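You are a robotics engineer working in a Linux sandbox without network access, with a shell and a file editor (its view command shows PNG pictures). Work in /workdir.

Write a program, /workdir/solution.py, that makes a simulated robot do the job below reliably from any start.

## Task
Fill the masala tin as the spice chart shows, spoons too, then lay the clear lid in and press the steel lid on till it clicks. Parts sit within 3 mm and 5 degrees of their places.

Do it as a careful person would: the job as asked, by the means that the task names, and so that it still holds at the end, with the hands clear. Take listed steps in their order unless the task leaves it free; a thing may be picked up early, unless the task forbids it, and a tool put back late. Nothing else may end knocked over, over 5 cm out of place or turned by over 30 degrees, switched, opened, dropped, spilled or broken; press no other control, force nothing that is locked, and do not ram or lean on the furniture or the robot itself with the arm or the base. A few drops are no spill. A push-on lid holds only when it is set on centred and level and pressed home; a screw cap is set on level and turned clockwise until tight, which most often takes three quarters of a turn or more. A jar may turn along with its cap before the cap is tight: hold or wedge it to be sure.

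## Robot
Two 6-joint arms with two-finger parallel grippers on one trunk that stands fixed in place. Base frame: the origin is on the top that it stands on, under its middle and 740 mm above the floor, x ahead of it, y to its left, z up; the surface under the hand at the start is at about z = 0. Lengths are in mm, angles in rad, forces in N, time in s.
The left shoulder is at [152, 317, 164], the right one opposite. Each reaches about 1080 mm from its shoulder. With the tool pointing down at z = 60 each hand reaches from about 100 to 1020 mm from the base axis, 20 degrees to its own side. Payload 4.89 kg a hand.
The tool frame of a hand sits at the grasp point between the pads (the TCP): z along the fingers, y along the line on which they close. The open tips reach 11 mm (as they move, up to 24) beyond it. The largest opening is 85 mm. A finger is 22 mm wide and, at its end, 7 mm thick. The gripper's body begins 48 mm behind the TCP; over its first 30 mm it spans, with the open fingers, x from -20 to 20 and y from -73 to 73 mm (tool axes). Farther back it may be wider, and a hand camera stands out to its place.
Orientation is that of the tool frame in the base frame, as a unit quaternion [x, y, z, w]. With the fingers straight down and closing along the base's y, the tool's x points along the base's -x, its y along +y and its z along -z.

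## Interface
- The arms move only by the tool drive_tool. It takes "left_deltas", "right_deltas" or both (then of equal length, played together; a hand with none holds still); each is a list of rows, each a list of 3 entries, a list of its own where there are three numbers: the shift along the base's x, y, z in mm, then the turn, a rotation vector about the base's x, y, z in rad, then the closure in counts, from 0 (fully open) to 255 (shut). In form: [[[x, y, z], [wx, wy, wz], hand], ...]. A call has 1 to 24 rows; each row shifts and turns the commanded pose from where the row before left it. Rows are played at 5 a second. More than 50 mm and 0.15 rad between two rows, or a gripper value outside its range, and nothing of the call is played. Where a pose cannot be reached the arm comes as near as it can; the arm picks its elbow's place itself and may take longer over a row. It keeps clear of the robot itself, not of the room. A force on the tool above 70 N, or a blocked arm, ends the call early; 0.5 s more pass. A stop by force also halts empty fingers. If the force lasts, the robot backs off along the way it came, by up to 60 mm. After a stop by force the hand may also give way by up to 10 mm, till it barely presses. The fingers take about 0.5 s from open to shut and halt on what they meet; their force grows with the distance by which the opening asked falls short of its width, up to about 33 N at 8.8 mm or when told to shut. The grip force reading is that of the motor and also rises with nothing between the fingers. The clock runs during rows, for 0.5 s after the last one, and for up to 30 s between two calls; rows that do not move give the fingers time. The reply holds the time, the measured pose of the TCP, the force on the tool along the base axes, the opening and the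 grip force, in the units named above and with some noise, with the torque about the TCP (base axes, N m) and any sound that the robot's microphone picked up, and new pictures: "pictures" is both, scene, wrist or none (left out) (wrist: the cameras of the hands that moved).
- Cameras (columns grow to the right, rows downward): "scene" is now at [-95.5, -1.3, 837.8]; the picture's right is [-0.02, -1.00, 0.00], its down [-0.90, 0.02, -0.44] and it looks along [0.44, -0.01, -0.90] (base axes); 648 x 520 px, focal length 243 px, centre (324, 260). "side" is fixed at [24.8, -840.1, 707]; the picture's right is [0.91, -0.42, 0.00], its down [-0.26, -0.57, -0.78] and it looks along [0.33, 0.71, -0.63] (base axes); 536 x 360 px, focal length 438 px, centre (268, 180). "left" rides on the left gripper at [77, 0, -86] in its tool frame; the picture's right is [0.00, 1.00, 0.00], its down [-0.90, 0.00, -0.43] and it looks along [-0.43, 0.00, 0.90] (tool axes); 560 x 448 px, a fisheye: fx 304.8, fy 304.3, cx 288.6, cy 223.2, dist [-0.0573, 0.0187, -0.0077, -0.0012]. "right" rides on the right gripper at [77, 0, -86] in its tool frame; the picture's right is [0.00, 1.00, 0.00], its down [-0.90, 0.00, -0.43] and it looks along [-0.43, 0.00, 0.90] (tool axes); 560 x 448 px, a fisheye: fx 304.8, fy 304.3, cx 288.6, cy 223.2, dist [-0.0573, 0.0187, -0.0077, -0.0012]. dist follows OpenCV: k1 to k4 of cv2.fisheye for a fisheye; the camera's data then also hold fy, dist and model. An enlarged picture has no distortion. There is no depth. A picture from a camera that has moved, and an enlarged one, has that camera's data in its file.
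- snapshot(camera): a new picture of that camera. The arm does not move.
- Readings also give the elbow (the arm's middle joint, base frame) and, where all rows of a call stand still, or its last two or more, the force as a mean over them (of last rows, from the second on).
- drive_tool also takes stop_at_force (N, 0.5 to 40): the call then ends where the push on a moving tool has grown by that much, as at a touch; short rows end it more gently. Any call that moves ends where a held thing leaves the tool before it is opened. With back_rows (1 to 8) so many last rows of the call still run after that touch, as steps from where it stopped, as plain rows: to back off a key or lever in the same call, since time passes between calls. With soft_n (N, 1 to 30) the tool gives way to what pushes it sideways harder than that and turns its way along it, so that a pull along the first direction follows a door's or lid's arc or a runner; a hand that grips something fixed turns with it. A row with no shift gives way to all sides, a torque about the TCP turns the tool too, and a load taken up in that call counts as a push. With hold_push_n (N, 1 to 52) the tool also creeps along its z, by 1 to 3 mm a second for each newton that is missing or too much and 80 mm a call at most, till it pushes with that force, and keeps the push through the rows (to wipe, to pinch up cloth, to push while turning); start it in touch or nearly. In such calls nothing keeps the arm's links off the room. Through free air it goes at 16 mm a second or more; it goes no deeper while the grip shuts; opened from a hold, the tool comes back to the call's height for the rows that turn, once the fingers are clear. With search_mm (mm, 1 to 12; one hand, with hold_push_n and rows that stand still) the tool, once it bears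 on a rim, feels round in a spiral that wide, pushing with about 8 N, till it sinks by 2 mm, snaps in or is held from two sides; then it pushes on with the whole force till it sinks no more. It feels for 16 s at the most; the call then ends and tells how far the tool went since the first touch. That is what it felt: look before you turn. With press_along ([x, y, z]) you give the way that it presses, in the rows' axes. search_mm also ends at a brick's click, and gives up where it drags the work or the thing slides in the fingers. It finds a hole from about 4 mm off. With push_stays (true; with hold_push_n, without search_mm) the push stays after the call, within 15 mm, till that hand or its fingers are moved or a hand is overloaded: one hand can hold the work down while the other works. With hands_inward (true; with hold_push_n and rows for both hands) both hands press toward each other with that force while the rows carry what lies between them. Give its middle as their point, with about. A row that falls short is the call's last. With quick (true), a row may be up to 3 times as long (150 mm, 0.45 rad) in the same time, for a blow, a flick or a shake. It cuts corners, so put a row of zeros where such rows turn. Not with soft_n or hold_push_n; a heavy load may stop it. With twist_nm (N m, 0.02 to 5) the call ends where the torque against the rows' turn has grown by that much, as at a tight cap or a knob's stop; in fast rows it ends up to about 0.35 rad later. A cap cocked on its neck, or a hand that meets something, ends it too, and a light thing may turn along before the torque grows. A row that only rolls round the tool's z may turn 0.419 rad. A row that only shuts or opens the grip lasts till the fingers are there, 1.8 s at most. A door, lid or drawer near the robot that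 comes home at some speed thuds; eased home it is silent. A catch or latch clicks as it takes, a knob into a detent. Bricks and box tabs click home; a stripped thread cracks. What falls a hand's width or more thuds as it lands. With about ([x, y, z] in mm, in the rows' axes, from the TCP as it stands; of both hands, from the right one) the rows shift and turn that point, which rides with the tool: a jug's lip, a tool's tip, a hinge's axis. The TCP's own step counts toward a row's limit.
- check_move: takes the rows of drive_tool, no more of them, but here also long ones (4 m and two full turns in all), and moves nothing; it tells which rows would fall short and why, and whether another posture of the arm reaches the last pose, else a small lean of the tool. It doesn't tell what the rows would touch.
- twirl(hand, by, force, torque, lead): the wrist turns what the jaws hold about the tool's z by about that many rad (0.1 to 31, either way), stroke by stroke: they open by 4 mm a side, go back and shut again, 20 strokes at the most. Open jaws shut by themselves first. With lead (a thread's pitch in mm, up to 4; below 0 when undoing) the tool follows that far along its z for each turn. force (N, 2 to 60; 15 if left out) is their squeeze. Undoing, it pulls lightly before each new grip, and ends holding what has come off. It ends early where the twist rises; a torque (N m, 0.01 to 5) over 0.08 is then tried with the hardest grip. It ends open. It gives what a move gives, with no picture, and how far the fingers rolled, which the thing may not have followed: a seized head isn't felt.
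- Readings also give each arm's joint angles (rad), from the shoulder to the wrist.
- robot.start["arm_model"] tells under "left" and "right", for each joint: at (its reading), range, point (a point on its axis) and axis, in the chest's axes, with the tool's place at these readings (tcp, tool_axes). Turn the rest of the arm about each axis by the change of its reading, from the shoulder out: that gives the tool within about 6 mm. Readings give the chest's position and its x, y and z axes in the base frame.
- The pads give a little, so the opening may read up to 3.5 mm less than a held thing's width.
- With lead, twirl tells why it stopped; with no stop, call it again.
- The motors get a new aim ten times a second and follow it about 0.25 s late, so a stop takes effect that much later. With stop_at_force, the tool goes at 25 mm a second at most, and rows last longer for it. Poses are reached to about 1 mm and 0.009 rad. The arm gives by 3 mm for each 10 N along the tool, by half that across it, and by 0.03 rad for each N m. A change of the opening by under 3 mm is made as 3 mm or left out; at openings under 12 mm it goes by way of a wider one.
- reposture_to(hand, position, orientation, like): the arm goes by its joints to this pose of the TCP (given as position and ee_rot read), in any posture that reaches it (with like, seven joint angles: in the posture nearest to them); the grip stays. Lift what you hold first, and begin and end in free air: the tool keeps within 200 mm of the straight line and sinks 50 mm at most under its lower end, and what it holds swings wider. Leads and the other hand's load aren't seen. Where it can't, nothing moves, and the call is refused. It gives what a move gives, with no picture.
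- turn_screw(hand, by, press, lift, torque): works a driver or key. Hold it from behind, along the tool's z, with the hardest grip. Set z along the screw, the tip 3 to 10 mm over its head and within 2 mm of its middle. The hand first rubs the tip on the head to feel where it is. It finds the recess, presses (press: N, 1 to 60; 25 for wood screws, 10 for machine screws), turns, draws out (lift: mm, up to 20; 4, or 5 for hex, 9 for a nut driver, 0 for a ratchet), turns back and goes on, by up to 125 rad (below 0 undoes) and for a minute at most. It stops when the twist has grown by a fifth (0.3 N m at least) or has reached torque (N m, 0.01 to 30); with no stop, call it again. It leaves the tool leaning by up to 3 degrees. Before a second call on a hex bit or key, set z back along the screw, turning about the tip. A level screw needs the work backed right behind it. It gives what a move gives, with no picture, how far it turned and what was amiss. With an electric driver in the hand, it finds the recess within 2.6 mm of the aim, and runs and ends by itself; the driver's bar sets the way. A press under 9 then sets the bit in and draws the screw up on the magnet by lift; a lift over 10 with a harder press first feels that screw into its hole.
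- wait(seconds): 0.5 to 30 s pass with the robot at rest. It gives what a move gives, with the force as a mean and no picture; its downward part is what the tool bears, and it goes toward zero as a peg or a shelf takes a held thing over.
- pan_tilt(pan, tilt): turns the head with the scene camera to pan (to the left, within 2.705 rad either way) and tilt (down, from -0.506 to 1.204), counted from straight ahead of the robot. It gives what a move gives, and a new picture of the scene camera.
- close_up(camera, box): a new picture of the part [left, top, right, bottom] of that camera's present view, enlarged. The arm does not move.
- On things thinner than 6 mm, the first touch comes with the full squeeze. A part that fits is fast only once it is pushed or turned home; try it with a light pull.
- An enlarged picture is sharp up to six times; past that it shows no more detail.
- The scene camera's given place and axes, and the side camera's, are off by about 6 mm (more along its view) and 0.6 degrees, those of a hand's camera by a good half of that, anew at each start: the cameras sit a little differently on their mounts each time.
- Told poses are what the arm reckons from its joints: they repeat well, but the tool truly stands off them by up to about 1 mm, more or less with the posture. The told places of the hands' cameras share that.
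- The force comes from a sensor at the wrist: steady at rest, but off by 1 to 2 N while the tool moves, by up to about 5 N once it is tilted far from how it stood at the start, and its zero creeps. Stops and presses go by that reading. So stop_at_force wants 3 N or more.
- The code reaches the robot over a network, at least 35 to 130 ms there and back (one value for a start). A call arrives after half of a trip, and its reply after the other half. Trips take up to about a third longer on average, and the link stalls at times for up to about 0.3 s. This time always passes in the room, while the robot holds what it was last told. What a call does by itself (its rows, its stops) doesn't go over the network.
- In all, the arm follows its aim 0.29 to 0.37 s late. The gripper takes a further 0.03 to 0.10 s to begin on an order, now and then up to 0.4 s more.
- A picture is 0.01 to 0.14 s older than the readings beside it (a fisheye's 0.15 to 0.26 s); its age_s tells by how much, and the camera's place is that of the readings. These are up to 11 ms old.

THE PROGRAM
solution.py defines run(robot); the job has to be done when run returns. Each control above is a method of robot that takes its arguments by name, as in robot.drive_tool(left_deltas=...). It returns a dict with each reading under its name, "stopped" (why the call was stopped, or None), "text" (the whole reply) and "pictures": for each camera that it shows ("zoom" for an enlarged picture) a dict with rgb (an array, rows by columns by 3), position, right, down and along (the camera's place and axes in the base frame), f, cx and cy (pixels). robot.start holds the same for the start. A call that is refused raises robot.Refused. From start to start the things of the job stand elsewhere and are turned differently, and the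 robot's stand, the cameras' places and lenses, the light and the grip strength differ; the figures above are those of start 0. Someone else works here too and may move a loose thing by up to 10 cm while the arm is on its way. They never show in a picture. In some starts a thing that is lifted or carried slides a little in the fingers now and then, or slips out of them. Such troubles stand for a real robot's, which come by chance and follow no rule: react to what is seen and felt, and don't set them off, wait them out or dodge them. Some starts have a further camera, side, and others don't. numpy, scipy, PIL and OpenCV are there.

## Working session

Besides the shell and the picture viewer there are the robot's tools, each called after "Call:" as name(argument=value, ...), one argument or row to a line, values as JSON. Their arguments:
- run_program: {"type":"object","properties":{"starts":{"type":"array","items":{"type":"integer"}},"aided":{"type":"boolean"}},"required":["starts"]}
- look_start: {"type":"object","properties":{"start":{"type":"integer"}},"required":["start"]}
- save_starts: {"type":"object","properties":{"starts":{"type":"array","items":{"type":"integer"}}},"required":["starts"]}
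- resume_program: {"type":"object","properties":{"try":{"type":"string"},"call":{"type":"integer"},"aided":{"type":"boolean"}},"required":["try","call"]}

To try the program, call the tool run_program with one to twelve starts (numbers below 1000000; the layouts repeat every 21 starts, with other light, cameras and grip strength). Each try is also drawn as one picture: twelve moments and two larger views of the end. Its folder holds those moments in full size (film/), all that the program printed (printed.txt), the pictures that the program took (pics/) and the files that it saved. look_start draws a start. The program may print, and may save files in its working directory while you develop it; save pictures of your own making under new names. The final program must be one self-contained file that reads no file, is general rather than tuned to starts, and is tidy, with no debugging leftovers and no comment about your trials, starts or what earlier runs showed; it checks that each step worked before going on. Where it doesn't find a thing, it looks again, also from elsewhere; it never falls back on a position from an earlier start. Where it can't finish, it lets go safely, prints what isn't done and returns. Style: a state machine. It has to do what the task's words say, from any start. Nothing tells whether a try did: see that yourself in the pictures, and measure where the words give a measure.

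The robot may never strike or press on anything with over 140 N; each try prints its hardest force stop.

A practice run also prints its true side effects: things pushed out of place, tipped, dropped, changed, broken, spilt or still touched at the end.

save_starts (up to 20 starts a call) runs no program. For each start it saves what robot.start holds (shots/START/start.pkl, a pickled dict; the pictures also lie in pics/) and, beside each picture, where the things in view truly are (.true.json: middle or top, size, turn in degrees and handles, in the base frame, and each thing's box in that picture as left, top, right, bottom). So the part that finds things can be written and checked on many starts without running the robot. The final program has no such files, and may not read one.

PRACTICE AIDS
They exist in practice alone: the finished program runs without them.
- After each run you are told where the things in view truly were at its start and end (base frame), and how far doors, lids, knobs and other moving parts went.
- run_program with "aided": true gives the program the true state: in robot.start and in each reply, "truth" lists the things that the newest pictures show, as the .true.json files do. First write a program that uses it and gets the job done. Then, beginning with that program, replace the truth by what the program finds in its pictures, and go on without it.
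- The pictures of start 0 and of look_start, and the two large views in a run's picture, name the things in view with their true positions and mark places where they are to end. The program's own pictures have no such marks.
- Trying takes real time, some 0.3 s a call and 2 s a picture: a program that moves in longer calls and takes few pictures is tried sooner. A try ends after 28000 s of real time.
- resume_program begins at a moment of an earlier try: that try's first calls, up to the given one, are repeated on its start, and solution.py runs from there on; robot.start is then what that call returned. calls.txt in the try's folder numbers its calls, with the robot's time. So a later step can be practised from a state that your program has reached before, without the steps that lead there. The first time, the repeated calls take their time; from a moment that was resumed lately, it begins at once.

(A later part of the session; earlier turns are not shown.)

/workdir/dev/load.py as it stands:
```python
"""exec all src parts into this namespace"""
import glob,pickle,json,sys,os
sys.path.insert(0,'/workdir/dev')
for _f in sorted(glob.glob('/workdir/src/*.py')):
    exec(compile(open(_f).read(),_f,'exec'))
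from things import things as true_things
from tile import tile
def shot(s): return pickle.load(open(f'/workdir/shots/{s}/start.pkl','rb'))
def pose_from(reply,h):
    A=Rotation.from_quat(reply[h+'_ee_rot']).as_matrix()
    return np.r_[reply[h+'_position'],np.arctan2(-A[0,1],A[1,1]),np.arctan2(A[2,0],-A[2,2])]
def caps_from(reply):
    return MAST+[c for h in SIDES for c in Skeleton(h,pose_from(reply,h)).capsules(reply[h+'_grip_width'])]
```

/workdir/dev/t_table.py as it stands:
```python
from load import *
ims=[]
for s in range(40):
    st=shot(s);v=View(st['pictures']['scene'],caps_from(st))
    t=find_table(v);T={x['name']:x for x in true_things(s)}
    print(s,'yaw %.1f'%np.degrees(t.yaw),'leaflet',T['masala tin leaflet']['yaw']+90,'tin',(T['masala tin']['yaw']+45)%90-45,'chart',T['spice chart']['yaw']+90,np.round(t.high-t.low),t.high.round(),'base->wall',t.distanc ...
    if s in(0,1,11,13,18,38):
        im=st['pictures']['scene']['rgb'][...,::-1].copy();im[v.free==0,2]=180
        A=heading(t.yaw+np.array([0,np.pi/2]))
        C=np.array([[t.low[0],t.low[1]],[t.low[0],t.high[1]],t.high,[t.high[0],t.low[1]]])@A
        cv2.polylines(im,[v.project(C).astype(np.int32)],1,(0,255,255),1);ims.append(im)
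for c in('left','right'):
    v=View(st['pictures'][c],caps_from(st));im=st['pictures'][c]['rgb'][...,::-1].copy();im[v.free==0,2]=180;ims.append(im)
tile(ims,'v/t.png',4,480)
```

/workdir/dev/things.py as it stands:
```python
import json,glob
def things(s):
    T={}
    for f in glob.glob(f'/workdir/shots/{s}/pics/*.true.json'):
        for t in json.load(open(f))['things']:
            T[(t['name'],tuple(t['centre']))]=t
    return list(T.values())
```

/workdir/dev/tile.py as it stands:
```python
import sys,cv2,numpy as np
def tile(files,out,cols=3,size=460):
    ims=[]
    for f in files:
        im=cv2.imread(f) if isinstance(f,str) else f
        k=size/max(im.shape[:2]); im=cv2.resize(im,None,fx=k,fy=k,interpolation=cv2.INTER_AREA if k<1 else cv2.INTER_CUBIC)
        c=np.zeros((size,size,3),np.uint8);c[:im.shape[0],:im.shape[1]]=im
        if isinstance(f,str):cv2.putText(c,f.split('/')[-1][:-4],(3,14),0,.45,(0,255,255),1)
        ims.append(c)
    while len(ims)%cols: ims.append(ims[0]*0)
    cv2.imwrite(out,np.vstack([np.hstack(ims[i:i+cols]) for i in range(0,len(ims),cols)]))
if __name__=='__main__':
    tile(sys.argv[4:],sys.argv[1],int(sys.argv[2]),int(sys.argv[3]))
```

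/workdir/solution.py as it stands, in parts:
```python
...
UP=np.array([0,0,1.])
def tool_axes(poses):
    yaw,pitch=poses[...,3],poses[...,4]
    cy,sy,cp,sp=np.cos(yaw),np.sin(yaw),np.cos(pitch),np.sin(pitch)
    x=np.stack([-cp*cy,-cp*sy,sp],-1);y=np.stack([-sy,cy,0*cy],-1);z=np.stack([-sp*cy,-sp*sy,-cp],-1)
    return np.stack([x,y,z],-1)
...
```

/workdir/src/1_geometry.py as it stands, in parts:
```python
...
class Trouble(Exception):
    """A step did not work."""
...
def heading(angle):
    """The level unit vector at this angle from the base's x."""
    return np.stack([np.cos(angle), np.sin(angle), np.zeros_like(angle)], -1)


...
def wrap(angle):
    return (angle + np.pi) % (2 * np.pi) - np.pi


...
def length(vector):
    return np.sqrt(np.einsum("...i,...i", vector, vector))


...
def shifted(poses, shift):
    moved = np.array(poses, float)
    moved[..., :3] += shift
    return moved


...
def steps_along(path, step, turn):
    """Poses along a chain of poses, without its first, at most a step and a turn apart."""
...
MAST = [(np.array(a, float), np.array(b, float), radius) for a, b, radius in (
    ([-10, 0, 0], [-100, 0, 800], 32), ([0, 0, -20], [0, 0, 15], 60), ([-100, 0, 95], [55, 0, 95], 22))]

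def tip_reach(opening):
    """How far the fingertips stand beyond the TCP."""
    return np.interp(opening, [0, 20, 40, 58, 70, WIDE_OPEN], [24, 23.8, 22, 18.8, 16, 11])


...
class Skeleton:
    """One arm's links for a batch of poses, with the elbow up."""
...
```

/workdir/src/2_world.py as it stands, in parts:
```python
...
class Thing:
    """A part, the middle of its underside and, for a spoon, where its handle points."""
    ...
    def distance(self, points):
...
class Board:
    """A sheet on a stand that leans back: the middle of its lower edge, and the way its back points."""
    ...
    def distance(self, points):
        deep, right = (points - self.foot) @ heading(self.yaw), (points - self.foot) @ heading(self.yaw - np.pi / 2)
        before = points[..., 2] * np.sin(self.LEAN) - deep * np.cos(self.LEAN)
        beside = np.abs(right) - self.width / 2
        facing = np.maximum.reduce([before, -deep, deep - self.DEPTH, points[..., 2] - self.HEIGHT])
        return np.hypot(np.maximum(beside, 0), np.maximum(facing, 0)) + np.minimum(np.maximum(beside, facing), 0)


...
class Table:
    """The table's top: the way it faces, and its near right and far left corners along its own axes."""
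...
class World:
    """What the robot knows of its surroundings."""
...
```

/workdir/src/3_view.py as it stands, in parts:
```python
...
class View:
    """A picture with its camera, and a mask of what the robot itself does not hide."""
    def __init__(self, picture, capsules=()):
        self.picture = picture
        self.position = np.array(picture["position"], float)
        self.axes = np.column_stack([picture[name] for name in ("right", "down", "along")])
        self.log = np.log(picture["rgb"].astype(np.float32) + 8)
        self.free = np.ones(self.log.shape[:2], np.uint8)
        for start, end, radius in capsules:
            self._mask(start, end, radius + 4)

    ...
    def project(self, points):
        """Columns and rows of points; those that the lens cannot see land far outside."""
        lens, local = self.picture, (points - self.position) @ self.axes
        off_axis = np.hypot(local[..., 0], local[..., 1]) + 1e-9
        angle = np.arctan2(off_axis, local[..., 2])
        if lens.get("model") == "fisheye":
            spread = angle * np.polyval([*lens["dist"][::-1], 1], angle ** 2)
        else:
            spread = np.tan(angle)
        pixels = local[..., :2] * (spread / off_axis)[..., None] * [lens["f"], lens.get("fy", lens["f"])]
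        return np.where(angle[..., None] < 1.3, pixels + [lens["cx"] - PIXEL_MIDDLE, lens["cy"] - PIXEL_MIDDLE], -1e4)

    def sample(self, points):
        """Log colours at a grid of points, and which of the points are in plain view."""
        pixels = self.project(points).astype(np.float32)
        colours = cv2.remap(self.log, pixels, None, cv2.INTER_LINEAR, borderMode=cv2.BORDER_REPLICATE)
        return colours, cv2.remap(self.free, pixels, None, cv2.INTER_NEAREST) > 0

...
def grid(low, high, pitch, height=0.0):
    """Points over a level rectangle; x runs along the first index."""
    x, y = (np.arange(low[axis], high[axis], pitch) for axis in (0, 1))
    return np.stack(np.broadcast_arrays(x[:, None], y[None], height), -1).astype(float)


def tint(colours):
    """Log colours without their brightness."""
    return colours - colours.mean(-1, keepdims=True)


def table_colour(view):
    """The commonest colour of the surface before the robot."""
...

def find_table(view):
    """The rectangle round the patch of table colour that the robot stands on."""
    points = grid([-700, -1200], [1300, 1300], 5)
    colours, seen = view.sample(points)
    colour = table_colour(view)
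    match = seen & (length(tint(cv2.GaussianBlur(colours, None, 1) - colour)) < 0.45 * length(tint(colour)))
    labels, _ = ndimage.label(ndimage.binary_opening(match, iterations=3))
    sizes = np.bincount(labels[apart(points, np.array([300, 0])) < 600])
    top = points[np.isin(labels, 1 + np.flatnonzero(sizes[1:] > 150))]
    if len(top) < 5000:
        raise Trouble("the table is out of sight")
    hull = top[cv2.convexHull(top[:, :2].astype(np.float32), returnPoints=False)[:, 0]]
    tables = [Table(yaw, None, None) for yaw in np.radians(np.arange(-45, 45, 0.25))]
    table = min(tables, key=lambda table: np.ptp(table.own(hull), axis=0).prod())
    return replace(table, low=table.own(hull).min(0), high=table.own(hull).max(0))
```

View /workdir/v/t.png

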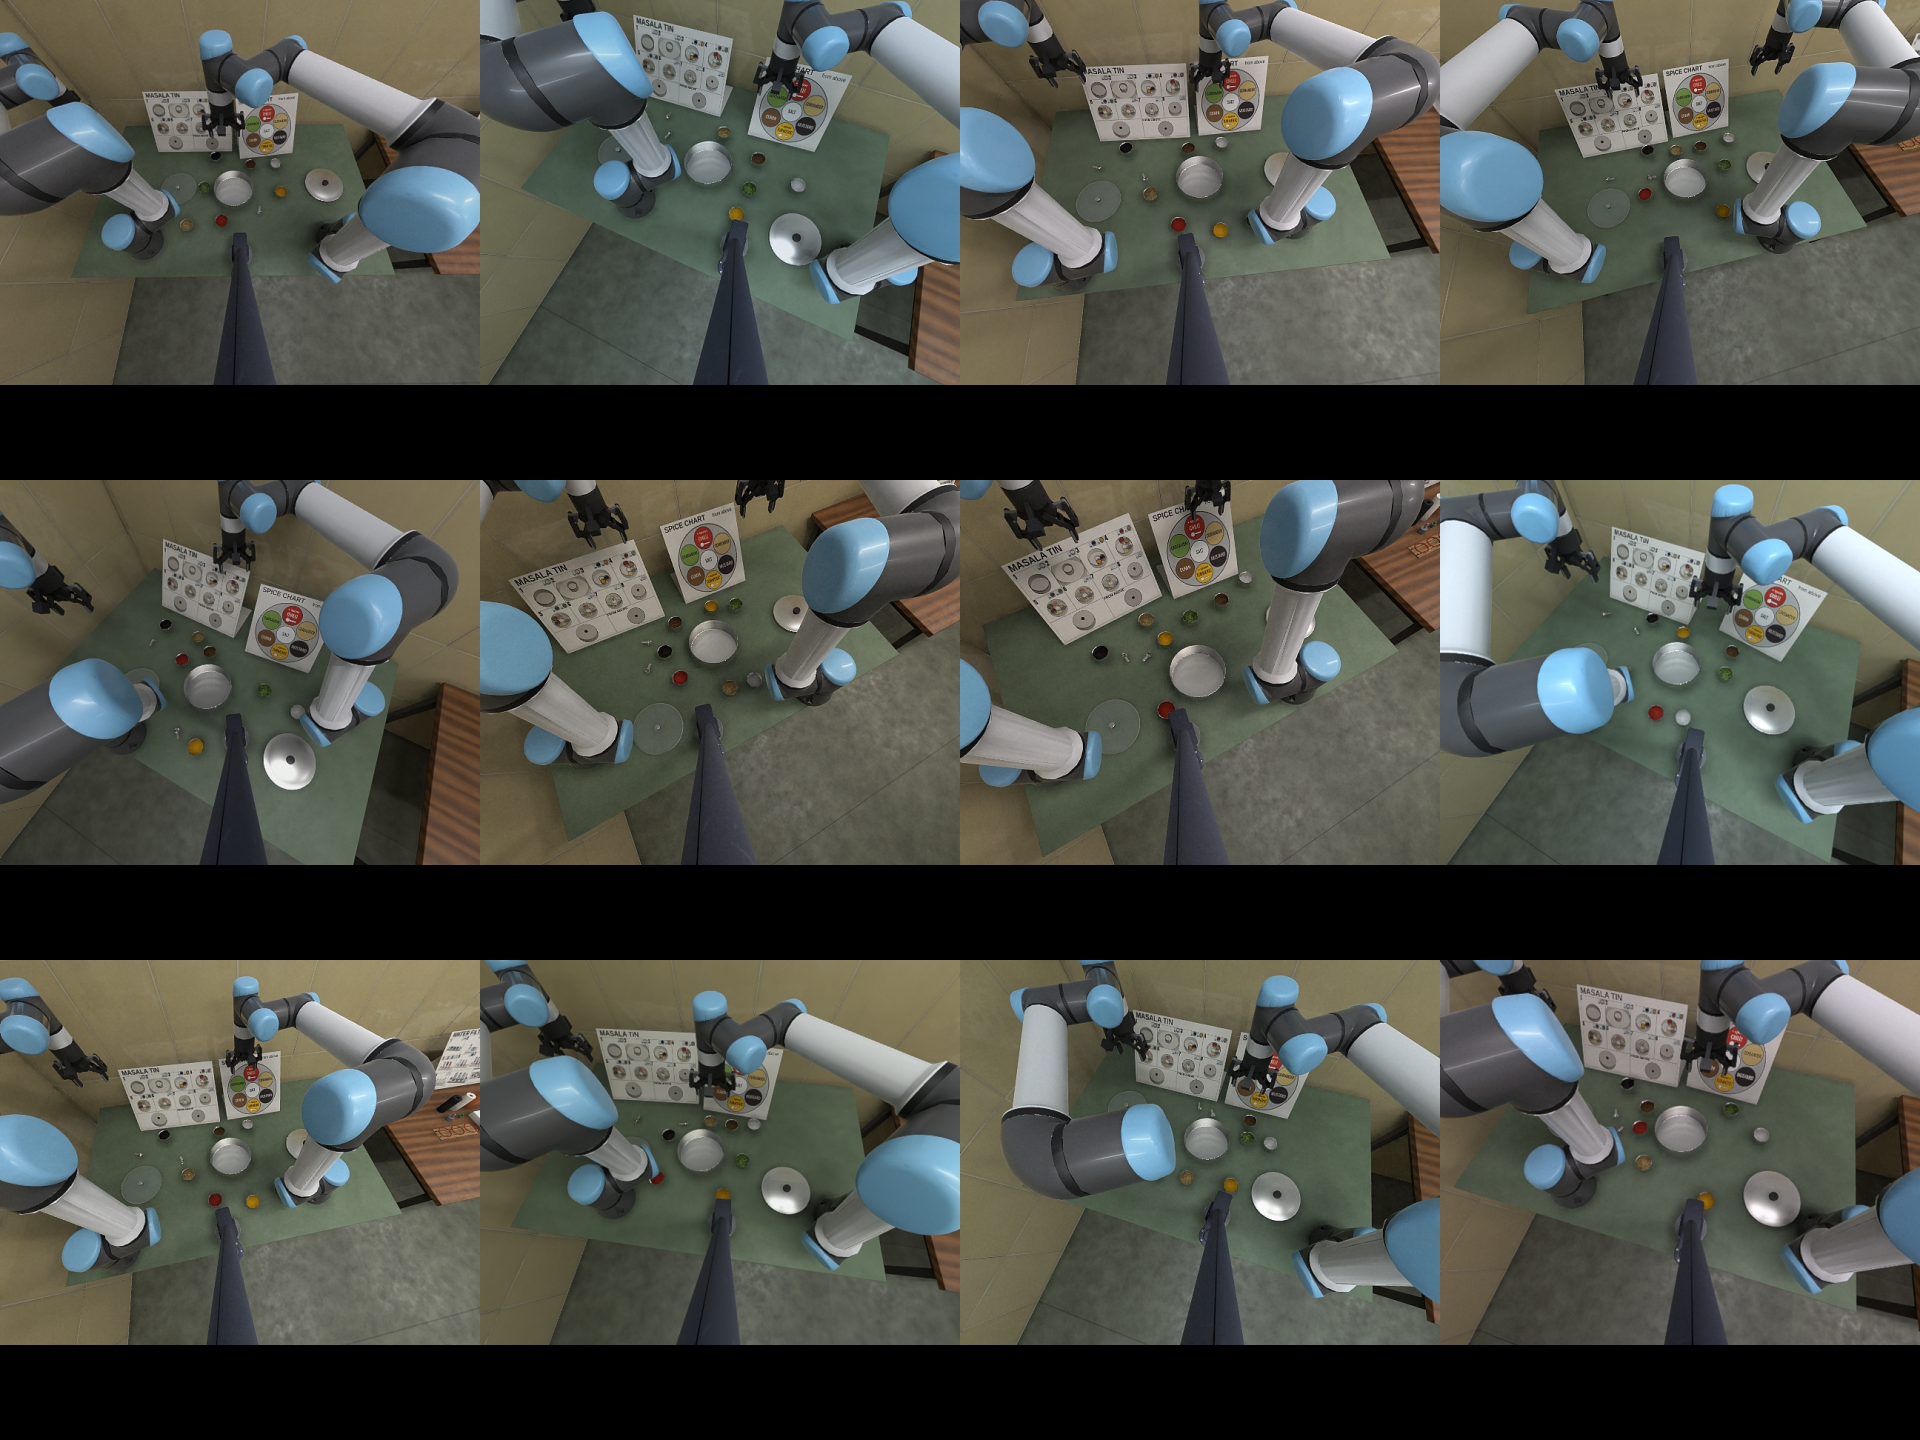

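```bash
cd /workdir; sed -i 's/(\[-10, 0, 0\], \[-100, 0, 800\], 32)/([-10, 0, 0], [-150, 0, 620], 32)/' src/1_geometry.py; cat >> dev/t_table.py <<'E'
ims=ims[:3]+ims[-2:]
for s in (0,4,2):
    st=shot(s)
    if 'side' in st['pictures']:
        v=View(st['pictures']['side'],caps_from(st));im=st['pictures']['side']['rgb'][...,::-1].copy();im[v.free==0,2]=180;ims.append(im)
tile(ims,'v/t.png',4,440)
E
python3 dev/t_table.py
```

```text
0 yaw -0.2 leaflet 0.0 tin 0.0 chart 7.0 [ 873. 1368.] [782. 701.] base->wall 370.0 0.122
1 yaw -6.2 leaflet -3.0 tin -6.0 chart -1.0 [ 905. 1381.] [745. 896.] base->wall 562.0 0.139
2 yaw -12.2 leaflet -14.0 tin -11.0 chart -9.0 [1235. 1382.] [738. 890.] base->wall 557.0 0.159
3 yaw -11.8 leaflet -13.0 tin -9.0 chart -20.0 [ 858. 1348.] [731. 867.] base->wall 534.0 0.113
4 yaw -6.2 leaflet -9.0 tin -7.0 chart -5.0 [ 861. 1361.] [775. 609.] base->wall 275.0 0.123
5 yaw 3.7 leaflet 1.0 tin 4.0 chart -1.0 [ 882. 1365.] [743. 628.] base->wall 303.0 0.145
6 yaw 10.0 leaflet 8.0 tin 7.0 chart 9.0 [ 851. 1388.] [784. 543.] base->wall 229.0 0.131
7 yaw -5.0 leaflet -6.0 tin -5.0 chart -5.0 [ 845. 1324.] [749. 759.] base->wall 426.0 0.117
8 yaw -13.8 leaflet -16.0 tin -15.0 chart -12.0 [ 847. 1336.] [703. 841.] base->wall 509.0 0.13
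9 yaw -3.0 leaflet 1.0 tin -2.0 chart -7.0 [ 842. 1332.] [726. 792.] base->wall 459.0 0.126
10 yaw -3.7 leaflet -2.0 tin -4.0 chart -3.0 [ 872. 1363.] [753. 861.] base->wall 528.0 0.127
11 yaw -39.2 leaflet -34.0 tin -35.0 chart -28.0 [ 787. 1400.] [525. 892.] base->wall 619.0 0.129
12 yaw 20.5 leaflet 6.0 tin 3.0 chart 6.0 [ 996. 1505.] [654. 792.] base->wall 510.0 0.182
13 yaw 21.2 leaflet 11.0 tin 20.0 chart 11.0 [ 866. 1426.] [726. 518.] base->wall 239.0 0.157
14 yaw 9.5 leaflet -17.0 tin -16.0 chart -11.0 [1335. 1177.] [1026.  543.] base->wall 229.0 0.151
15 yaw 0.0 leaflet -2.0 tin -2.0 chart 6.0 [ 850. 1280.] [750. 720.] base->wall 390.0 0.121
16 yaw 10.2 leaflet 15.0 tin 11.0 chart 8.0 [ 882. 1258.] [757. 501.] base->wall 188.0 0.142
17 yaw -3.7 leaflet -4.0 tin -4.0 chart -7.0 [ 851. 1347.] [747. 827.] base->wall 494.0 0.138
18 yaw -11.2 leaflet -11.0 tin -12.0 chart -21.0 [1135. 1344.] [755. 855.] base->wall 521.0 0.136
19 yaw -3.0 leaflet -5.0 tin -9.0 chart -6.0 [ 959. 1358.] [760. 827.] base->wall 495.0 0.146
20 yaw 12.5 leaflet -5.0 tin -1.0 chart -5.0 [1230. 1324.] [948. 472.] base->wall 165.0 0.167
21 yaw 0.2 leaflet 0.0 tin 0.0 chart 7.0 [ 868. 1365.] [768. 703.] base->wall 373.0 0.123
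22 yaw -6.5 leaflet -3.0 tin -6.0 chart -1.0 [ 844. 1352.] [705. 891.] base->wall 557.0 0.115
23 yaw -9.2 leaflet -14.0 tin -11.0 chart -9.0 [ 863. 1005.] [716. 521.] base->wall 187.0 0.144
24 yaw -11.2 leaflet -13.0 tin -9.0 chart -20.0 [1298. 1345.] [732. 852.] base->wall 519.0 0.146
25 yaw -6.0 leaflet -9.0 tin -7.0 chart -5.0 [ 871. 1360.] [775. 605.] base->wall 271.0 0.143
26 yaw 1.2 leaflet 1.0 tin 4.0 chart -1.0 [ 865. 1363.] [765. 641.] base->wall 313.0 0.129
27 yaw 9.8 leaflet 8.0 tin 7.0 chart 9.0 [ 846. 1381.] [766. 526.] base->wall 212.0 0.129
28 yaw -5.5 leaflet -6.0 tin -5.0 chart -5.0 [ 863. 1350.] [757. 762.] base->wall 428.0 0.115
29 yaw -14.5 leaflet -16.0 tin -15.0 chart -12.0 [1026. 1384.] [721. 871.] base->wall 539.0 0.158
30 yaw 13.0 leaflet 1.0 tin -2.0 chart -7.0 [ 963. 1511.] [664. 769.] base->wall 463.0 0.152
31 yaw -3.5 leaflet -2.0 tin -4.0 chart -3.0 [ 894. 1352.] [744. 841.] base->wall 508.0 0.141
32 yaw -32.8 leaflet -34.0 tin -35.0 chart -28.0 [1539. 1371.] [636. 841.] base->wall 545.0 0.161
33 yaw 8.8 leaflet 6.0 tin 3.0 chart 6.0 [ 869. 1372.] [731. 772.] base->wall 456.0 0.134
34 yaw 13.5 leaflet 11.0 tin 20.0 chart 11.0 [1094. 1359.] [752. 534.] base->wall 230.0 0.154
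35 yaw 0.0 leaflet -17.0 tin -16.0 chart -11.0 [1320. 1260.] [915. 705.] base->wall 375.0 0.167
36 yaw 11.8 leaflet -2.0 tin -2.0 chart 6.0 [ 945. 1479.] [681. 766.] base->wall 457.0 0.146
37 yaw 11.8 leaflet 15.0 tin 11.0 chart 8.0 [ 834. 1339.] [713. 499.] base->wall 190.0 0.129
38 yaw -4.5 leaflet -4.0 tin -4.0 chart -7.0 [ 852. 1354.] [755. 828.] base->wall 495.0 0.111
39 yaw -10.2 leaflet -11.0 tin -12.0 chart -21.0 [ 855. 1347.] [738. 849.] base->wall 515.0 0.137
```

View /workdir/v/t.png

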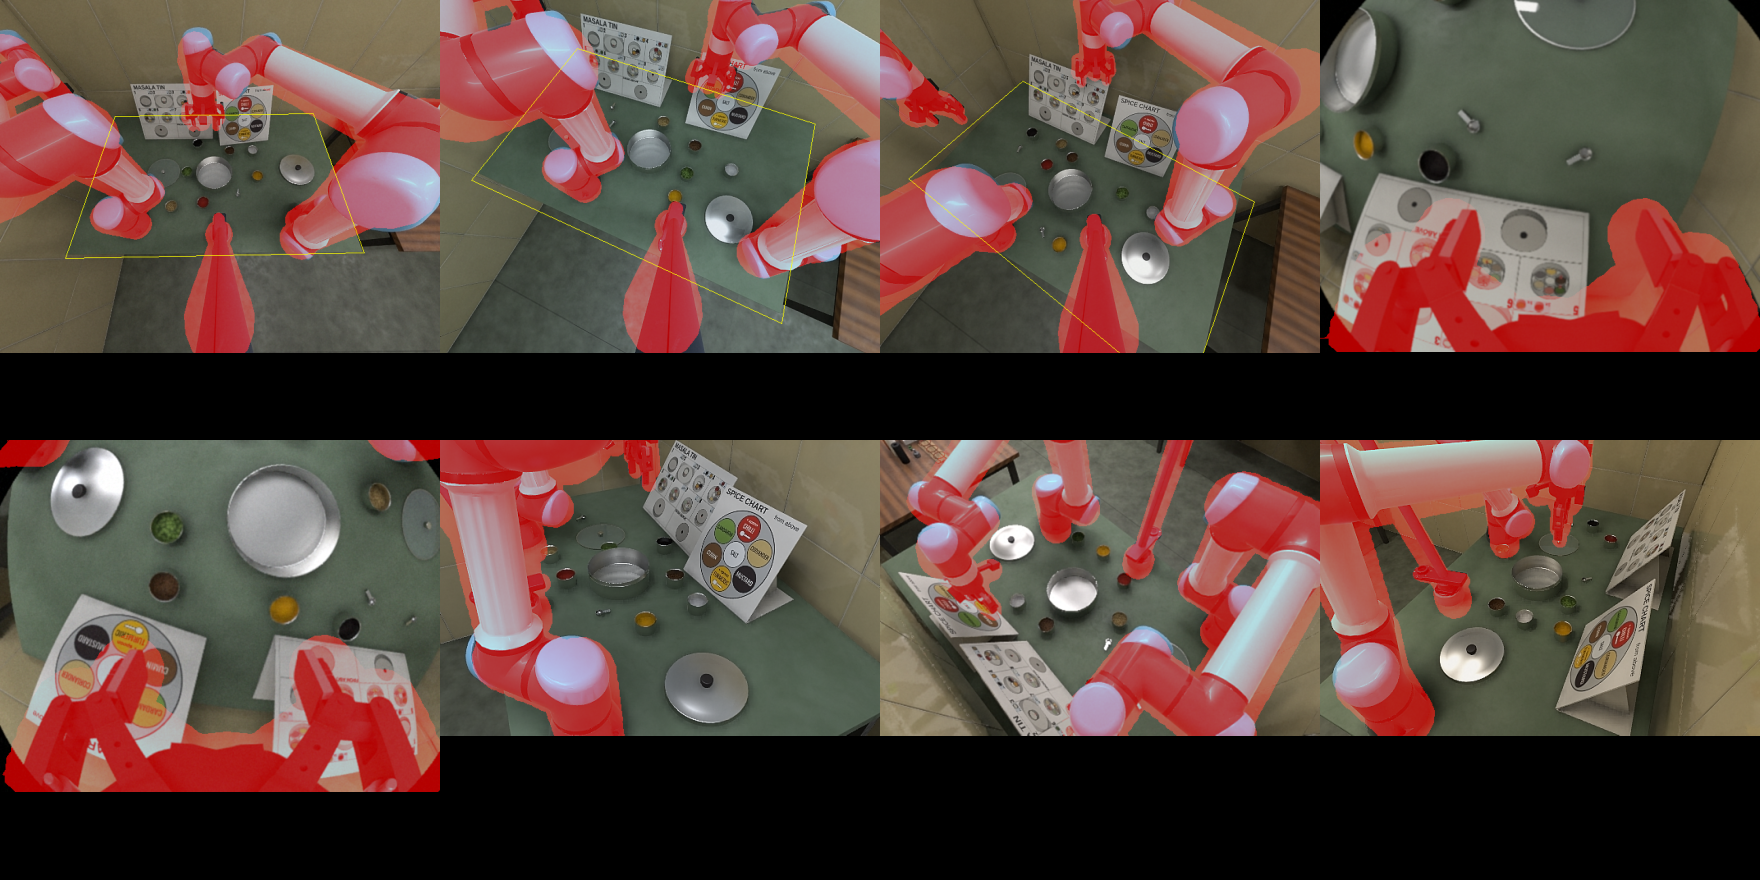

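```bash
cd /workdir; python3 - <<'E'
s=open('src/3_view.py').read()
i=s.index('def find_table')
s=s[:i]+'''def best_run(sums):
    """The start and the end of the stretch with the greatest total."""
    totals = np.r_[0, np.cumsum(sums)]
    end = np.argmax(totals - np.minimum.accumulate(totals))
    return np.argmin(totals[:end + 1]), end


def find_table(views):
    """The rectangle that holds the most of the table's colour and the least of other colours."""
    pitch, half = 8, 1400
    points = grid([-half, -half], [half + 1, half + 1], pitch)
    evidence, counts = np.zeros((2, *points.shape[:2]), np.float32)
    for view in views:
        colours, seen = view.sample(points)
        offset = cv2.GaussianBlur(colours, None, 0.7) - table_colour(view)
        seen &= offset.min(-1) < 0.4
        evidence += seen * np.clip(2 - length(tint(offset)) / 0.02, -1, 1)
        counts += seen
    evidence = evidence / np.maximum(counts, 1) - 0.01
    fits = []
    for yaw in np.arange(-45, 45, 0.5):
        turned = cv2.warpAffine(evidence, cv2.getRotationMatrix2D((half / pitch,) * 2, -yaw, 1), evidence.shape)
        across = (half - 400) // pitch, (half + 400) // pitch
        for _ in range(2):
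            along = best_run(turned[:, slice(*across)].sum(1))
            across = best_run(turned[slice(*along)].sum(0))
        low, high = (np.array([along, across]).T - 0.5) * pitch - half
        fits.append((turned[slice(*along), slice(*across)].sum(), Table(np.radians(yaw), low, high)))
    table = max(fits, key=lambda fit: fit[0])[1]
    if (table.high - table.low).min() < 400:
        raise Trouble("the table is out of sight")
    return table
'''
s=s.replace('''        self.free = np.ones(self.log.shape[:2], np.uint8)
''','''        rows, columns = np.indices(self.log.shape[:2])
        self.free = (np.hypot(columns - picture["cx"], rows - picture["cy"])
                     < picture["f"] * (0.93 if "dist" in picture else 2)).astype(np.uint8)
''')
s=s.replace('''        if lens.get("model") == "fisheye":''','''        if "dist" in lens:''')
open('src/3_view.py','w').write(s)
E
sed -i 's/\[-150, 0, 620\], 32/[-165, 0, 620], 32/' src/1_geometry.py
cat > dev/t_table.py <<'E'
from load import *
import time
R={}
for s in range(40):
    st=shot(s);C=caps_from(st);t0=time.time()
    V=[View(p,C) for c,p in st['pictures'].items() if c=='scene']
    t=find_table(V);T={x['name']:x for x in true_things(s)}
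    R.setdefault(s%21,['tin %d'%((T['masala tin']['yaw']+45)%90-45)]).append('yaw %.1f %s wall %d'%(np.degrees(t.yaw),np.round(t.high-t.low),t.distance(np.array([60,420,0.]))))
for k,v in R.items():print(k,*v,sep=' | ')
print(time.time()-t0, 'dist' in st['pictures']['scene'])
E
python3 dev/t_table.py
```

```text
0 | tin 0 | yaw 0.0 [ 656. 1352.] wall 362 | yaw 0.0 [ 648. 1344.] wall 362
1 | tin -6 | yaw -6.5 [ 704. 1368.] wall 557 | yaw -6.5 [ 664. 1336.] wall 549
2 | tin -11 | yaw -11.5 [ 712. 1360.] wall 542 | yaw -12.5 [ 656. 1312.] wall 502
3 | tin -9 | yaw -12.0 [ 728. 1344.] wall 534 | yaw -12.0 [ 728. 1328.] wall 518
4 | tin -7 | yaw -7.0 [ 688. 1352.] wall 277 | yaw -6.5 [ 704. 1344.] wall 269
5 | tin 4 | yaw 0.0 [ 688. 1344.] wall 298 | yaw 0.0 [ 672. 1344.] wall 306
6 | tin 7 | yaw 7.0 [ 712. 1352.] wall 220 | yaw 7.5 [ 720. 1344.] wall 197
7 | tin -5 | yaw -4.5 [ 624. 1336.] wall 422 | yaw -5.5 [ 680. 1344.] wall 414
8 | tin -15 | yaw -13.0 [ 768. 1320.] wall 495 | yaw -13.0 [ 816. 1344.] wall 519
9 | tin -2 | yaw -1.5 [ 640. 1296.] wall 424 | yaw -2.5 [ 784. 1336.] wall 439
10 | tin -4 | yaw 2.5 [ 656. 1352.] wall 485 | yaw -3.5 [ 696. 1336.] wall 495
11 | tin -35 | yaw -34.0 [ 632. 1328.] wall 544 | yaw -33.5 [ 648. 1352.] wall 542
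12 | tin 3 | yaw 7.0 [ 696. 1352.] wall 468 | yaw 9.0 [ 648. 1344.] wall 440
13 | tin 20 | yaw 14.0 [ 664. 1328.] wall 204 | yaw 16.0 [ 664. 1360.] wall 226
14 | tin -16 | yaw -14.5 [ 688. 1368.] wall 496 | yaw -13.0 [ 696. 1328.] wall 471
15 | tin -2 | yaw 0.0 [ 608. 1264.] wall 386 | yaw -1.5 [ 624. 1328.] wall 440
16 | tin 11 | yaw 10.0 [ 680. 1352.] wall 178 | yaw 10.5 [ 680. 1336.] wall 179
17 | tin -4 | yaw -4.0 [ 680. 1328.] wall 486 | yaw -3.5 [ 632. 1352.] wall 487
18 | tin -12 | yaw -11.0 [ 672. 1328.] wall 510 | yaw -11.0 [ 664. 1312.] wall 494
19 | tin -9 | yaw -7.0 [ 696. 1328.] wall 517
20 | tin -1 | yaw -5.0 [ 696. 1352.] wall 318
0.14261555671691895 False
```

```bash
cd /workdir; cat > src/5_arm.py <<'E'


# ---------------------------------------------------------------------------------- moving

POSE_WEIGHTS = np.array([1, 1, 1, 90, 200])  # mm that a rad of yaw or of pitch counts for


def effort(a, b):
    return length((a - b) * POSE_WEIGHTS)


def plan_path(free, start, goal, low, high, random):
    """A chain of poses from start to goal that passes free(): straight, over the top, or by two growing trees."""

    def clear_part(*path):
        poses = steps_along(path, 10, 0.07)
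        blocked = np.flatnonzero(~free(poses))
        return poses[:blocked[0]] if len(blocked) else poses, not len(blocked)

    def shortened(path):
        path = [path[0], *steps_along(path, 60, 0.5)]
        kept = [0]
        while kept[-1] < len(path) - 1:
            ahead = range(len(path) - 1, kept[-1] + 1, -1)
            kept.append(next((i for i in ahead if clear_part(path[kept[-1]], path[i])[1]), kept[-1] + 1))
        return [path[i] for i in kept]

    if clear_part(start, goal)[1]:
        return [start, goal]
    for height in np.linspace(min(start[2], goal[2]), high[2], 6)[1:]:
        path = [start, *(shifted(end, max(0, height - end[2]) * UP) for end in (start, goal)), goal]
        if clear_part(*path)[1]:
            return shortened(path)
    trees = [[[start]], [[goal]]]
    for attempt in range(500):
        aim, branches = random.uniform(low, high), {}
        for side in (attempt % 2, 1 - attempt % 2):
            branch = min(trees[side], key=lambda branch: effort(branch[-1], aim))
            poses, arrived = clear_part(branch[-1], aim)
            if not arrived and len(poses) < 4:
                break
            aim = aim if arrived else poses[len(poses) * 2 // 3]
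            branches[side] = branch + [aim]
            trees[side].append(branches[side])
            if arrived and len(branches) == 2:
                return shortened(branches[0] + branches[1][-2::-1])
    return None


class Rig:
    """The link to the robot, with its latest readings."""

    def __init__(self, robot):
        self.robot, self.readings = robot, dict(robot.start)
        self.world = World()
        self.world.arms = [Arm(self, hand) for hand in SIDES]
        self.random = np.random.default_rng(0)

    def call(self, control, **arguments):
        try:
            reply = getattr(self.robot, control)(**arguments)
        except self.robot.Refused as refusal:
            raise Trouble(f"{control} was refused: {refusal}") from refusal
        if isinstance(reply, dict):
            self.readings.update(reply)
        return reply

    def view(self, picture, arm=None):
        """A View of a picture taken just now; arm is the one that the camera rides on."""
        capsules = MAST + [capsule for each in self.world.arms for capsule in each.capsules()]
        if arm is None:
            return View(picture, capsules)
        return View(arm.corrected(picture), capsules)


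class Arm:
    """One arm with its gripper and camera."""

    def __init__(self, rig, hand):
        self.rig, self.hand = rig, hand
        self.closure = 0
        self.camera_error = np.zeros(6)

    def reading(self, name):
        return np.array(self.rig.readings[f"{self.hand}_{name}"], float)

    @property
    def position(self):
        return self.reading("position")

    @property
    def axes(self):
        return Rotation.from_quat(self.reading("ee_rot")).as_matrix()

    @property
    def opening(self):
        return float(self.reading("grip_width"))

    @property
    def pose(self):
        axes = self.axes
        angles = np.arctan2(-axes[0, 1], axes[1, 1]), np.arctan2(axes[2, 0], -axes[2, 2])
        return self.unwound(np.r_[self.position, angles][None])[0]

    def unwound(self, poses):
        """The same poses with their yaw on the turn that the wrist has to take."""
        poses, pan = poses.copy(), Skeleton(self.hand, poses).pan
        poses[:, 3] = pan + wrap(poses[:, 3] - pan)
        return poses

    def capsules(self):
        return Skeleton(self.hand, self.pose).capsules(self.opening)

    def corrected(self, picture):
        """The picture with its camera where the calibration found it."""
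        turn = Rotation.from_rotvec(self.axes @ self.camera_error[3:])
        return {**picture, "position": picture["position"] + self.axes @ self.camera_error[:3],
                **{name: turn.apply(np.array(picture[name])) for name in ("right", "down", "along")}}

    def look(self):
        return self.rig.view(self.rig.call("snapshot", camera=self.hand)["pictures"][self.hand], self)

    def rows(self, poses):
        places = np.diff(np.vstack([self.position, poses[:, :3]]), axis=0)
        turns = Rotation.from_matrix(np.concatenate([self.axes[None], tool_axes(poses)]))
        turns = (turns[1:] * turns[:-1].inv()).as_rotvec()
        return [[shift.tolist(), turn.tolist(), self.closure] for shift, turn in zip(places, turns)]

    def play(self, rows, **options):
        """Plays rows, and tells whether a touch ended them. Any other stop is trouble."""
        for first in range(0, len(rows), 24):
            reply = self.rig.call("drive_tool", **{f"{self.hand}_deltas": rows[first:first + 24]}, **options)
            if reply["stopped"]:
                if "as much as was asked" in reply["stopped"]:
                    return True
                raise Trouble(reply["stopped"])
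        return False

    def still(self, count):
        return [[[0, 0, 0], [0, 0, 0], self.closure]] * count

    def move(self, *poses, step=40, **options):
        """Goes straight from pose to pose and comes to rest; tells whether a touch ended the move."""
        rows = self.rows(steps_along([self.pose, *poses], step, 0.125))
        return self.play(rows + self.still(1), **options)

    def settle(self, pose, within=0.3):
        """Makes up what the arm fell short of a pose."""
        for _ in range(3):
            if effort(self.pose, pose) < within:
                break
            self.move(pose)

    def set_opening(self, opening):
        self.closure = int(np.clip(round(255 * (1 - opening / WIDE_OPEN)), 0, 255))
        self.play(self.still(1))

    def allows(self, path):
        """Whether the robot itself finds a chain of poses in reach."""
        step = max(25, sum(effort(a, b) for a, b in zip(path, path[1:])) / max(1, 23 - len(path)))
        rows = self.rows(steps_along(path, step, step / POSE_WEIGHTS[3]))
        return "every row is in reach" in self.rig.call("check_move", **{f"{self.hand}_deltas": rows[:24]})["text"]

    def route(self, goal, load=None, skip=(), then=(), also=None):
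        """A path to the goal that keeps clear of everything, from whose end the poses in then can be reached.

        also may give a further margin that the poses have to keep.
        """
        ends = np.array([self.pose, goal])

        def margins(poses):
            room, own = self.rig.world.margins(self, poses, self.opening, load, skip)
            return room if also is None else np.minimum(room, also(poses)), own

        end_room, end_own = margins(ends)
        carrying = load is not None
        low = np.r_[ends[:, :2].min(0) - 220, ends[:, 2].min(), ends[:, 3].min() - 1, ends[:, 4].min()]
        high = np.r_[ends[:, :2].max(0) + 220, ends[:, 2].max() + (70 if carrying else 220),
                     ends[:, 3].max() + 1, ends[:, 4].max()]
        for wanted_own in (0, 12, 25):
            def free(poses):
                room, own = margins(poses)
                away = effort(poses[:, None], ends)
                return ((room >= np.minimum(14 if carrying else 25, (end_room - 1.5 + 0.15 * away).min(1)))
                        & (own >= np.minimum(wanted_own, (end_own - 1.5 + 0.05 * away).min(1))))

            path = plan_path(free, *ends, low, high, self.rig.random)
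            if path is None:
                break
            if self.allows([*path, *then]):
                return path
        return None

    def follow(self, path, step=40):
        self.move(*path[1:], step=step)
        if effort(self.pose, path[-1]) > 12:
            raise Trouble(f"the {self.hand} arm fell short of its aim")

    def travel(self, goal, **options):
        path = self.route(goal, **options)
        if path is None:
            raise Trouble(f"the {self.hand} arm has no clear way")
        self.follow(path)
E
cat > dev/aid.py <<'E'


# ---- development aid: truth
KINDS={'masala tin':TIN,'clear inner lid':CLEAR_LID,'masala tin lid':STEEL_LID,'spice spoon':SPOON}
def world_from_truth(world,truth):
    world.things,world.boards=[],[]
    for t in truth:
        c=np.array(t['centre'],float);n=t['name']
        if n in('masala tin leaflet','spice chart'):
            yaw=np.radians(t['yaw']+90);world.boards.append(Board(t['size'][0],np.r_[c[:2],0]-92*heading(yaw),yaw))
        elif n in KINDS or n.endswith(' cup'):
            world.things.append(Thing(KINDS.get(n,CUP),np.r_[c[:2],t['foot_top_z'][0]],np.radians(t['yaw']),n[:-4] if n.endswith(' cup') else ''))
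E
cat > /tmp/probe.py <<'E'
def run(robot):
    rig=Rig(robot);W=rig.world;L,R=W.arms
    W.table=find_table([rig.view(robot.start['pictures']['scene'])]);W.table.high[0]+=150
    world_from_truth(W,robot.start['truth'])
    tin=W.all(TIN)[0];cups={c.spice:c for c in W.all(CUP)}
    def P(a,xy,z,yaw=0):return a.unwound(np.array([[xy[0],xy[1],z,yaw,0.]]))[0]
    def touch(a,xy,z0,z1,tag,yaw=0,trav=False):
        (a.travel if trav else a.move)(P(a,xy,z0,yaw))
        hit=a.move(P(a,xy,z1,yaw),step=1.5,stop_at_force=3)
        a.play(a.still(2))
        print(tag,hit,'z',a.position[2],'w',a.opening,'F',a.reading('force'),'tip@',round(a.position[2]-tip_reach(a.opening)+0.3*abs(a.reading('force')[2])*0,2))
        a.move(P(a,xy,z0,yaw))
    def true(a,name):
        r=rig.call('snapshot',camera=a.hand)
        return [np.array(t['centre'],float) for t in r['truth'] if t['name']==name][0]
    R.travel(P(R,(330,-280),110));
    print('goal',P(R,(330,-280),110),'got',R.pose)
    for k in range(3):
        R.move(P(R,(330,-280),110));print('again',R.pose.round(4),R.axes[2,1].round(4))
    for w in (85,70,58,40,28,20,8,0):
        R.set_opening(w);touch(R,(380,-290),34,5,'table %d'%w)
    R.move(P(R,(380,-290),100))
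    s=W.all(STEEL_LID)[0].place
    touch(R,s,75,40,'steel knob',trav=True)
    for d in(30,60,88):touch(R,s+[d,0,0],70,20,'steel +%d'%d,yaw=1.57)
    R.move(P(R,s+[88,0,0],110,1.57))
    touch(R,cups['turmeric'].place,80,30,'spice',trav=True)
    touch(R,cups['salt'].place,80,30,'salt',trav=True)
    touch(R,cups['cumin'].place,80,30,'cumin',trav=True)
    R.travel(P(R,tin.place,115));touch(R,tin.place,45,15,'tin floor')
    R.move(P(R,tin.place,115))
    # finger profile: push the tin along -y with the outer face of the shut fingers
    for d in(3,6,8,10,12,15,20,30,36,40,43):
        c=true(R,'masala tin');sg=-1 if c[1]>15 else 1
        z=66-d+24
        R.move(P(R,c+[0,sg*50,0],115),P(R,c+[0,sg*50,0],z));R.move(P(R,c+[0,sg*93,0],z),step=5);R.settle(P(R,c+[0,sg*93,0],z))
        p=R.position;c2=true(R,'masala tin')
        print('depth',d,'tcp to tin centre %.1f'%abs(p[1]-c2[1]),'dx %.1f'%(p[0]-c2[0]),'thick ~ %.1f'%(np.sqrt(93.5**2-11**2)-abs(p[1]-c2[1])),'F',R.reading('force'))
        R.move(P(R,c2,z))
    R.move(P(R,c2,130));R.travel(P(R,(330,-400),300))
    L.set_opening(0);s=W.all(CLEAR_LID)[0].place
    touch(L,s,60,20,'clear knob',trav=True)
    for d in(30,60,88):touch(L,s+[d,0,0],55,15,'clear +%d'%d,yaw=1.57)
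    touch(L,cups['cardamom'].place,80,30,'cardamom',trav=True)
    touch(L,cups['chilli'].place,80,30,'chilli',trav=True)
E
cat src/*.py dev/aid.py /tmp/probe.py > solution.py
```

```text
(no output)
```

Call:
run_program(
  starts=[0],
  aided=true,
)

```text
start 0: the program ran to its end; ended at 314 s after 205 calls; force stops 0; side effects: none; picture: runs/014_start0/film.png
truly, at the start (base frame, mm): masala tin middle [300.0, 27.0, 33.0], turned -90.0 degrees; salt cup middle [454.0, -195.0, 20.0], turned -123.0 degrees; turmeric cup middle [288.0, -204.0, 20.0], turned -134.0 degrees; mustard cup middle [506.0, 125.0, 20.0], turned -104.0 degrees; coriander cup middle [128.0, 239.0, 20.0], turned -9.0 degrees; chilli cup middle [145.0, 83.0, 20.0], turned -47.0 degrees; cardamom cup middle [319.0, 175.0, 20.0], turned 91.0 degrees; cumin cup middle [451.0, -62.0, 20.0], turned -159.0 degrees; spice spoon middle [203.0, -96.0, 5.0], turned -8.0 degrees; spice spoon middle [301.0, 473.0, 5.0], turned -162.0 degrees; clear inner lid middle [331.0, 313.0, 9.0], turned -179.0 degrees; masala tin lid middle [338.0, -436.0, 18.0], turned 4.0 degrees; spice chart middle [625.0, -144.0, 133.0], turned -83.0 degrees; masala tin leaflet middle [662.0, 247.0, 133.0], turned -90.0 degrees
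truly, at the end (base frame, mm): masala tin middle [303.0, 31.0, 33.0], turned -93.0 degrees; salt cup middle [454.0, -195.0, 20.0], turned -123.0 degrees; turmeric cup middle [288.0, -204.0, 20.0], turned -134.0 degrees; mustard cup middle [506.0, 125.0, 20.0], turned -104.0 degrees; coriander cup middle [128.0, 239.0, 20.0], turned -9.0 degrees; chilli cup middle [146.0, 83.0, 20.0], turned -47.0 degrees; cardamom cup middle [319.0, 175.0, 20.0], turned 91.0 degrees; cumin cup middle [451.0, -62.0, 20.0], turned -159.0 degrees; spice spoon middle [203.0, -96.0, 5.0], turned -8.0 degrees; spice spoon middle [301.0, 473.0, 5.0], turned -162.0 degrees; clear inner lid middle [331.0, 313.0, 9.0], turned -179.0 degrees; masala tin lid middle [338.0, -437.0, 18.0], turned 4.0 degrees; spice chart middle [625.0, -144.0, 133.0], turned -83.0 degrees
goal [ 3.30000000e+02 -2.80000000e+02  1.10000000e+02 -1.66533454e-16
  0.00000000e+00] got [ 3.30100000e+02 -2.80400000e+02  1.10200000e+02  2.00000000e-06
 -2.00000133e-03]
again [ 330.2 -280.2  110.3   -0.     0. ] 0.0
again [ 330.2 -279.2  109.4   -0.     0. ] 0.0
again [ 330.1 -280.1  110.1    0.     0. ] 0.0
table 85 True z 11.0 w 85.1 F [0.2 0.4 0.5] tip@ 0.0
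table 70 True z 16.2 w 70.1 F [ 0.4 -0.1  0.5] tip@ 0.23
table 58 True z 19.5 w 57.9 F [ 0.2 -0.6 -0.1] tip@ 0.68
table 40 True z 22.5 w 40.0 F [0.2 0.1 0.3] tip@ 0.5
table 28 True z 23.9 w 28.0 F [ 0.5 -0.2  0. ] tip@ 0.82
table 20 True z 24.0 w 20.3 F [0.  0.1 0.2] tip@ 0.23
table 8 True z 24.3 w 8.3 F [0.2 0.3 0.1] tip@ 0.38
table 0 True z 24.0 w 0.0 F [0.3 0.  0.1] tip@ 0.0
steel knob True z 59.8 w 0.0 F [ 0.5 -0.3  0.4] tip@ 35.8
steel +30 True z 39.5 w 0.0 F [0.1 0.1 0.8] tip@ 15.5
steel +60 True z 39.5 w 0.0 F [0.5 0.  0.3] tip@ 15.5
steel +88 True z 39.4 w 0.0 F [ 0.3 -0.5  0.4] tip@ 15.4
spice True z 47.8 w 0.0 F [ 0.5 -0.2  0.2] tip@ 23.8
salt True z 47.8 w 0.0 F [ 0.3 -0.3  0.3] tip@ 23.8
cumin True z 47.9 w 0.0 F [0.5 0.2 0.1] tip@ 23.9
tin floor True z 28.0 w 0.0 F [-1.3 -1.9  5.3] tip@ 4.0
depth 3 tcp to tin centre 85.0 dx 0.1 thick ~ 7.9 F [ 0.1  0.  -0.1]
depth 6 tcp to tin centre 84.3 dx 0.0 thick ~ 8.6 F [-0.1 -0.8  3.5]
depth 8 tcp to tin centre 79.4 dx 1.2 thick ~ 13.5 F [-0.1 -1.4  0.9]
depth 10 tcp to tin centre 79.1 dx -0.4 thick ~ 13.8 F [ 0.8 -0.1  0.1]
depth 12 tcp to tin centre 77.6 dx -1.5 thick ~ 15.3 F [ 0.6 -0.4  0.1]
depth 15 tcp to tin centre 79.2 dx -1.7 thick ~ 13.7 F [ 0.5  0.  -0.5]
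depth 20 tcp to tin centre 78.6 dx 0.1 thick ~ 14.3 F [ 0.3 -0.1 -0.1]
depth 30 tcp to tin centre 78.0 dx -1.7 thick ~ 14.9 F [ 0.  -0.2 -0.1]
depth 36 tcp to tin centre 77.8 dx 0.9 thick ~ 15.1 F [ 0.6  0.2 -0.3]
depth 40 tcp to tin centre 77.7 dx -0.4 thick ~ 15.2 F [ 3.3  3.2 12. ]
depth 43 tcp to tin centre 73.2 dx 0.6 thick ~ 19.7 F [ 2.6 -5.6 18.9]
clear knob True z 41.5 w 0.0 F [-0.8  0.1  0.3] tip@ 17.5
clear +30 True z 26.1 w 0.0 F [-0.4 -0.1  0.8] tip@ 2.1
clear +60 True z 26.2 w 0.0 F [-0.2  0.2  0.2] tip@ 2.2
clear +88 True z 26.1 w 0.0 F [-1.   0.3  0.3] tip@ 2.1
cardamom True z 47.0 w 0.0 F [-0.4  0.   0.3] tip@ 23.0
chilli True z 47.0 w 0.0 F [ 0.2 -0.6  0.5] tip@ 23.0
```

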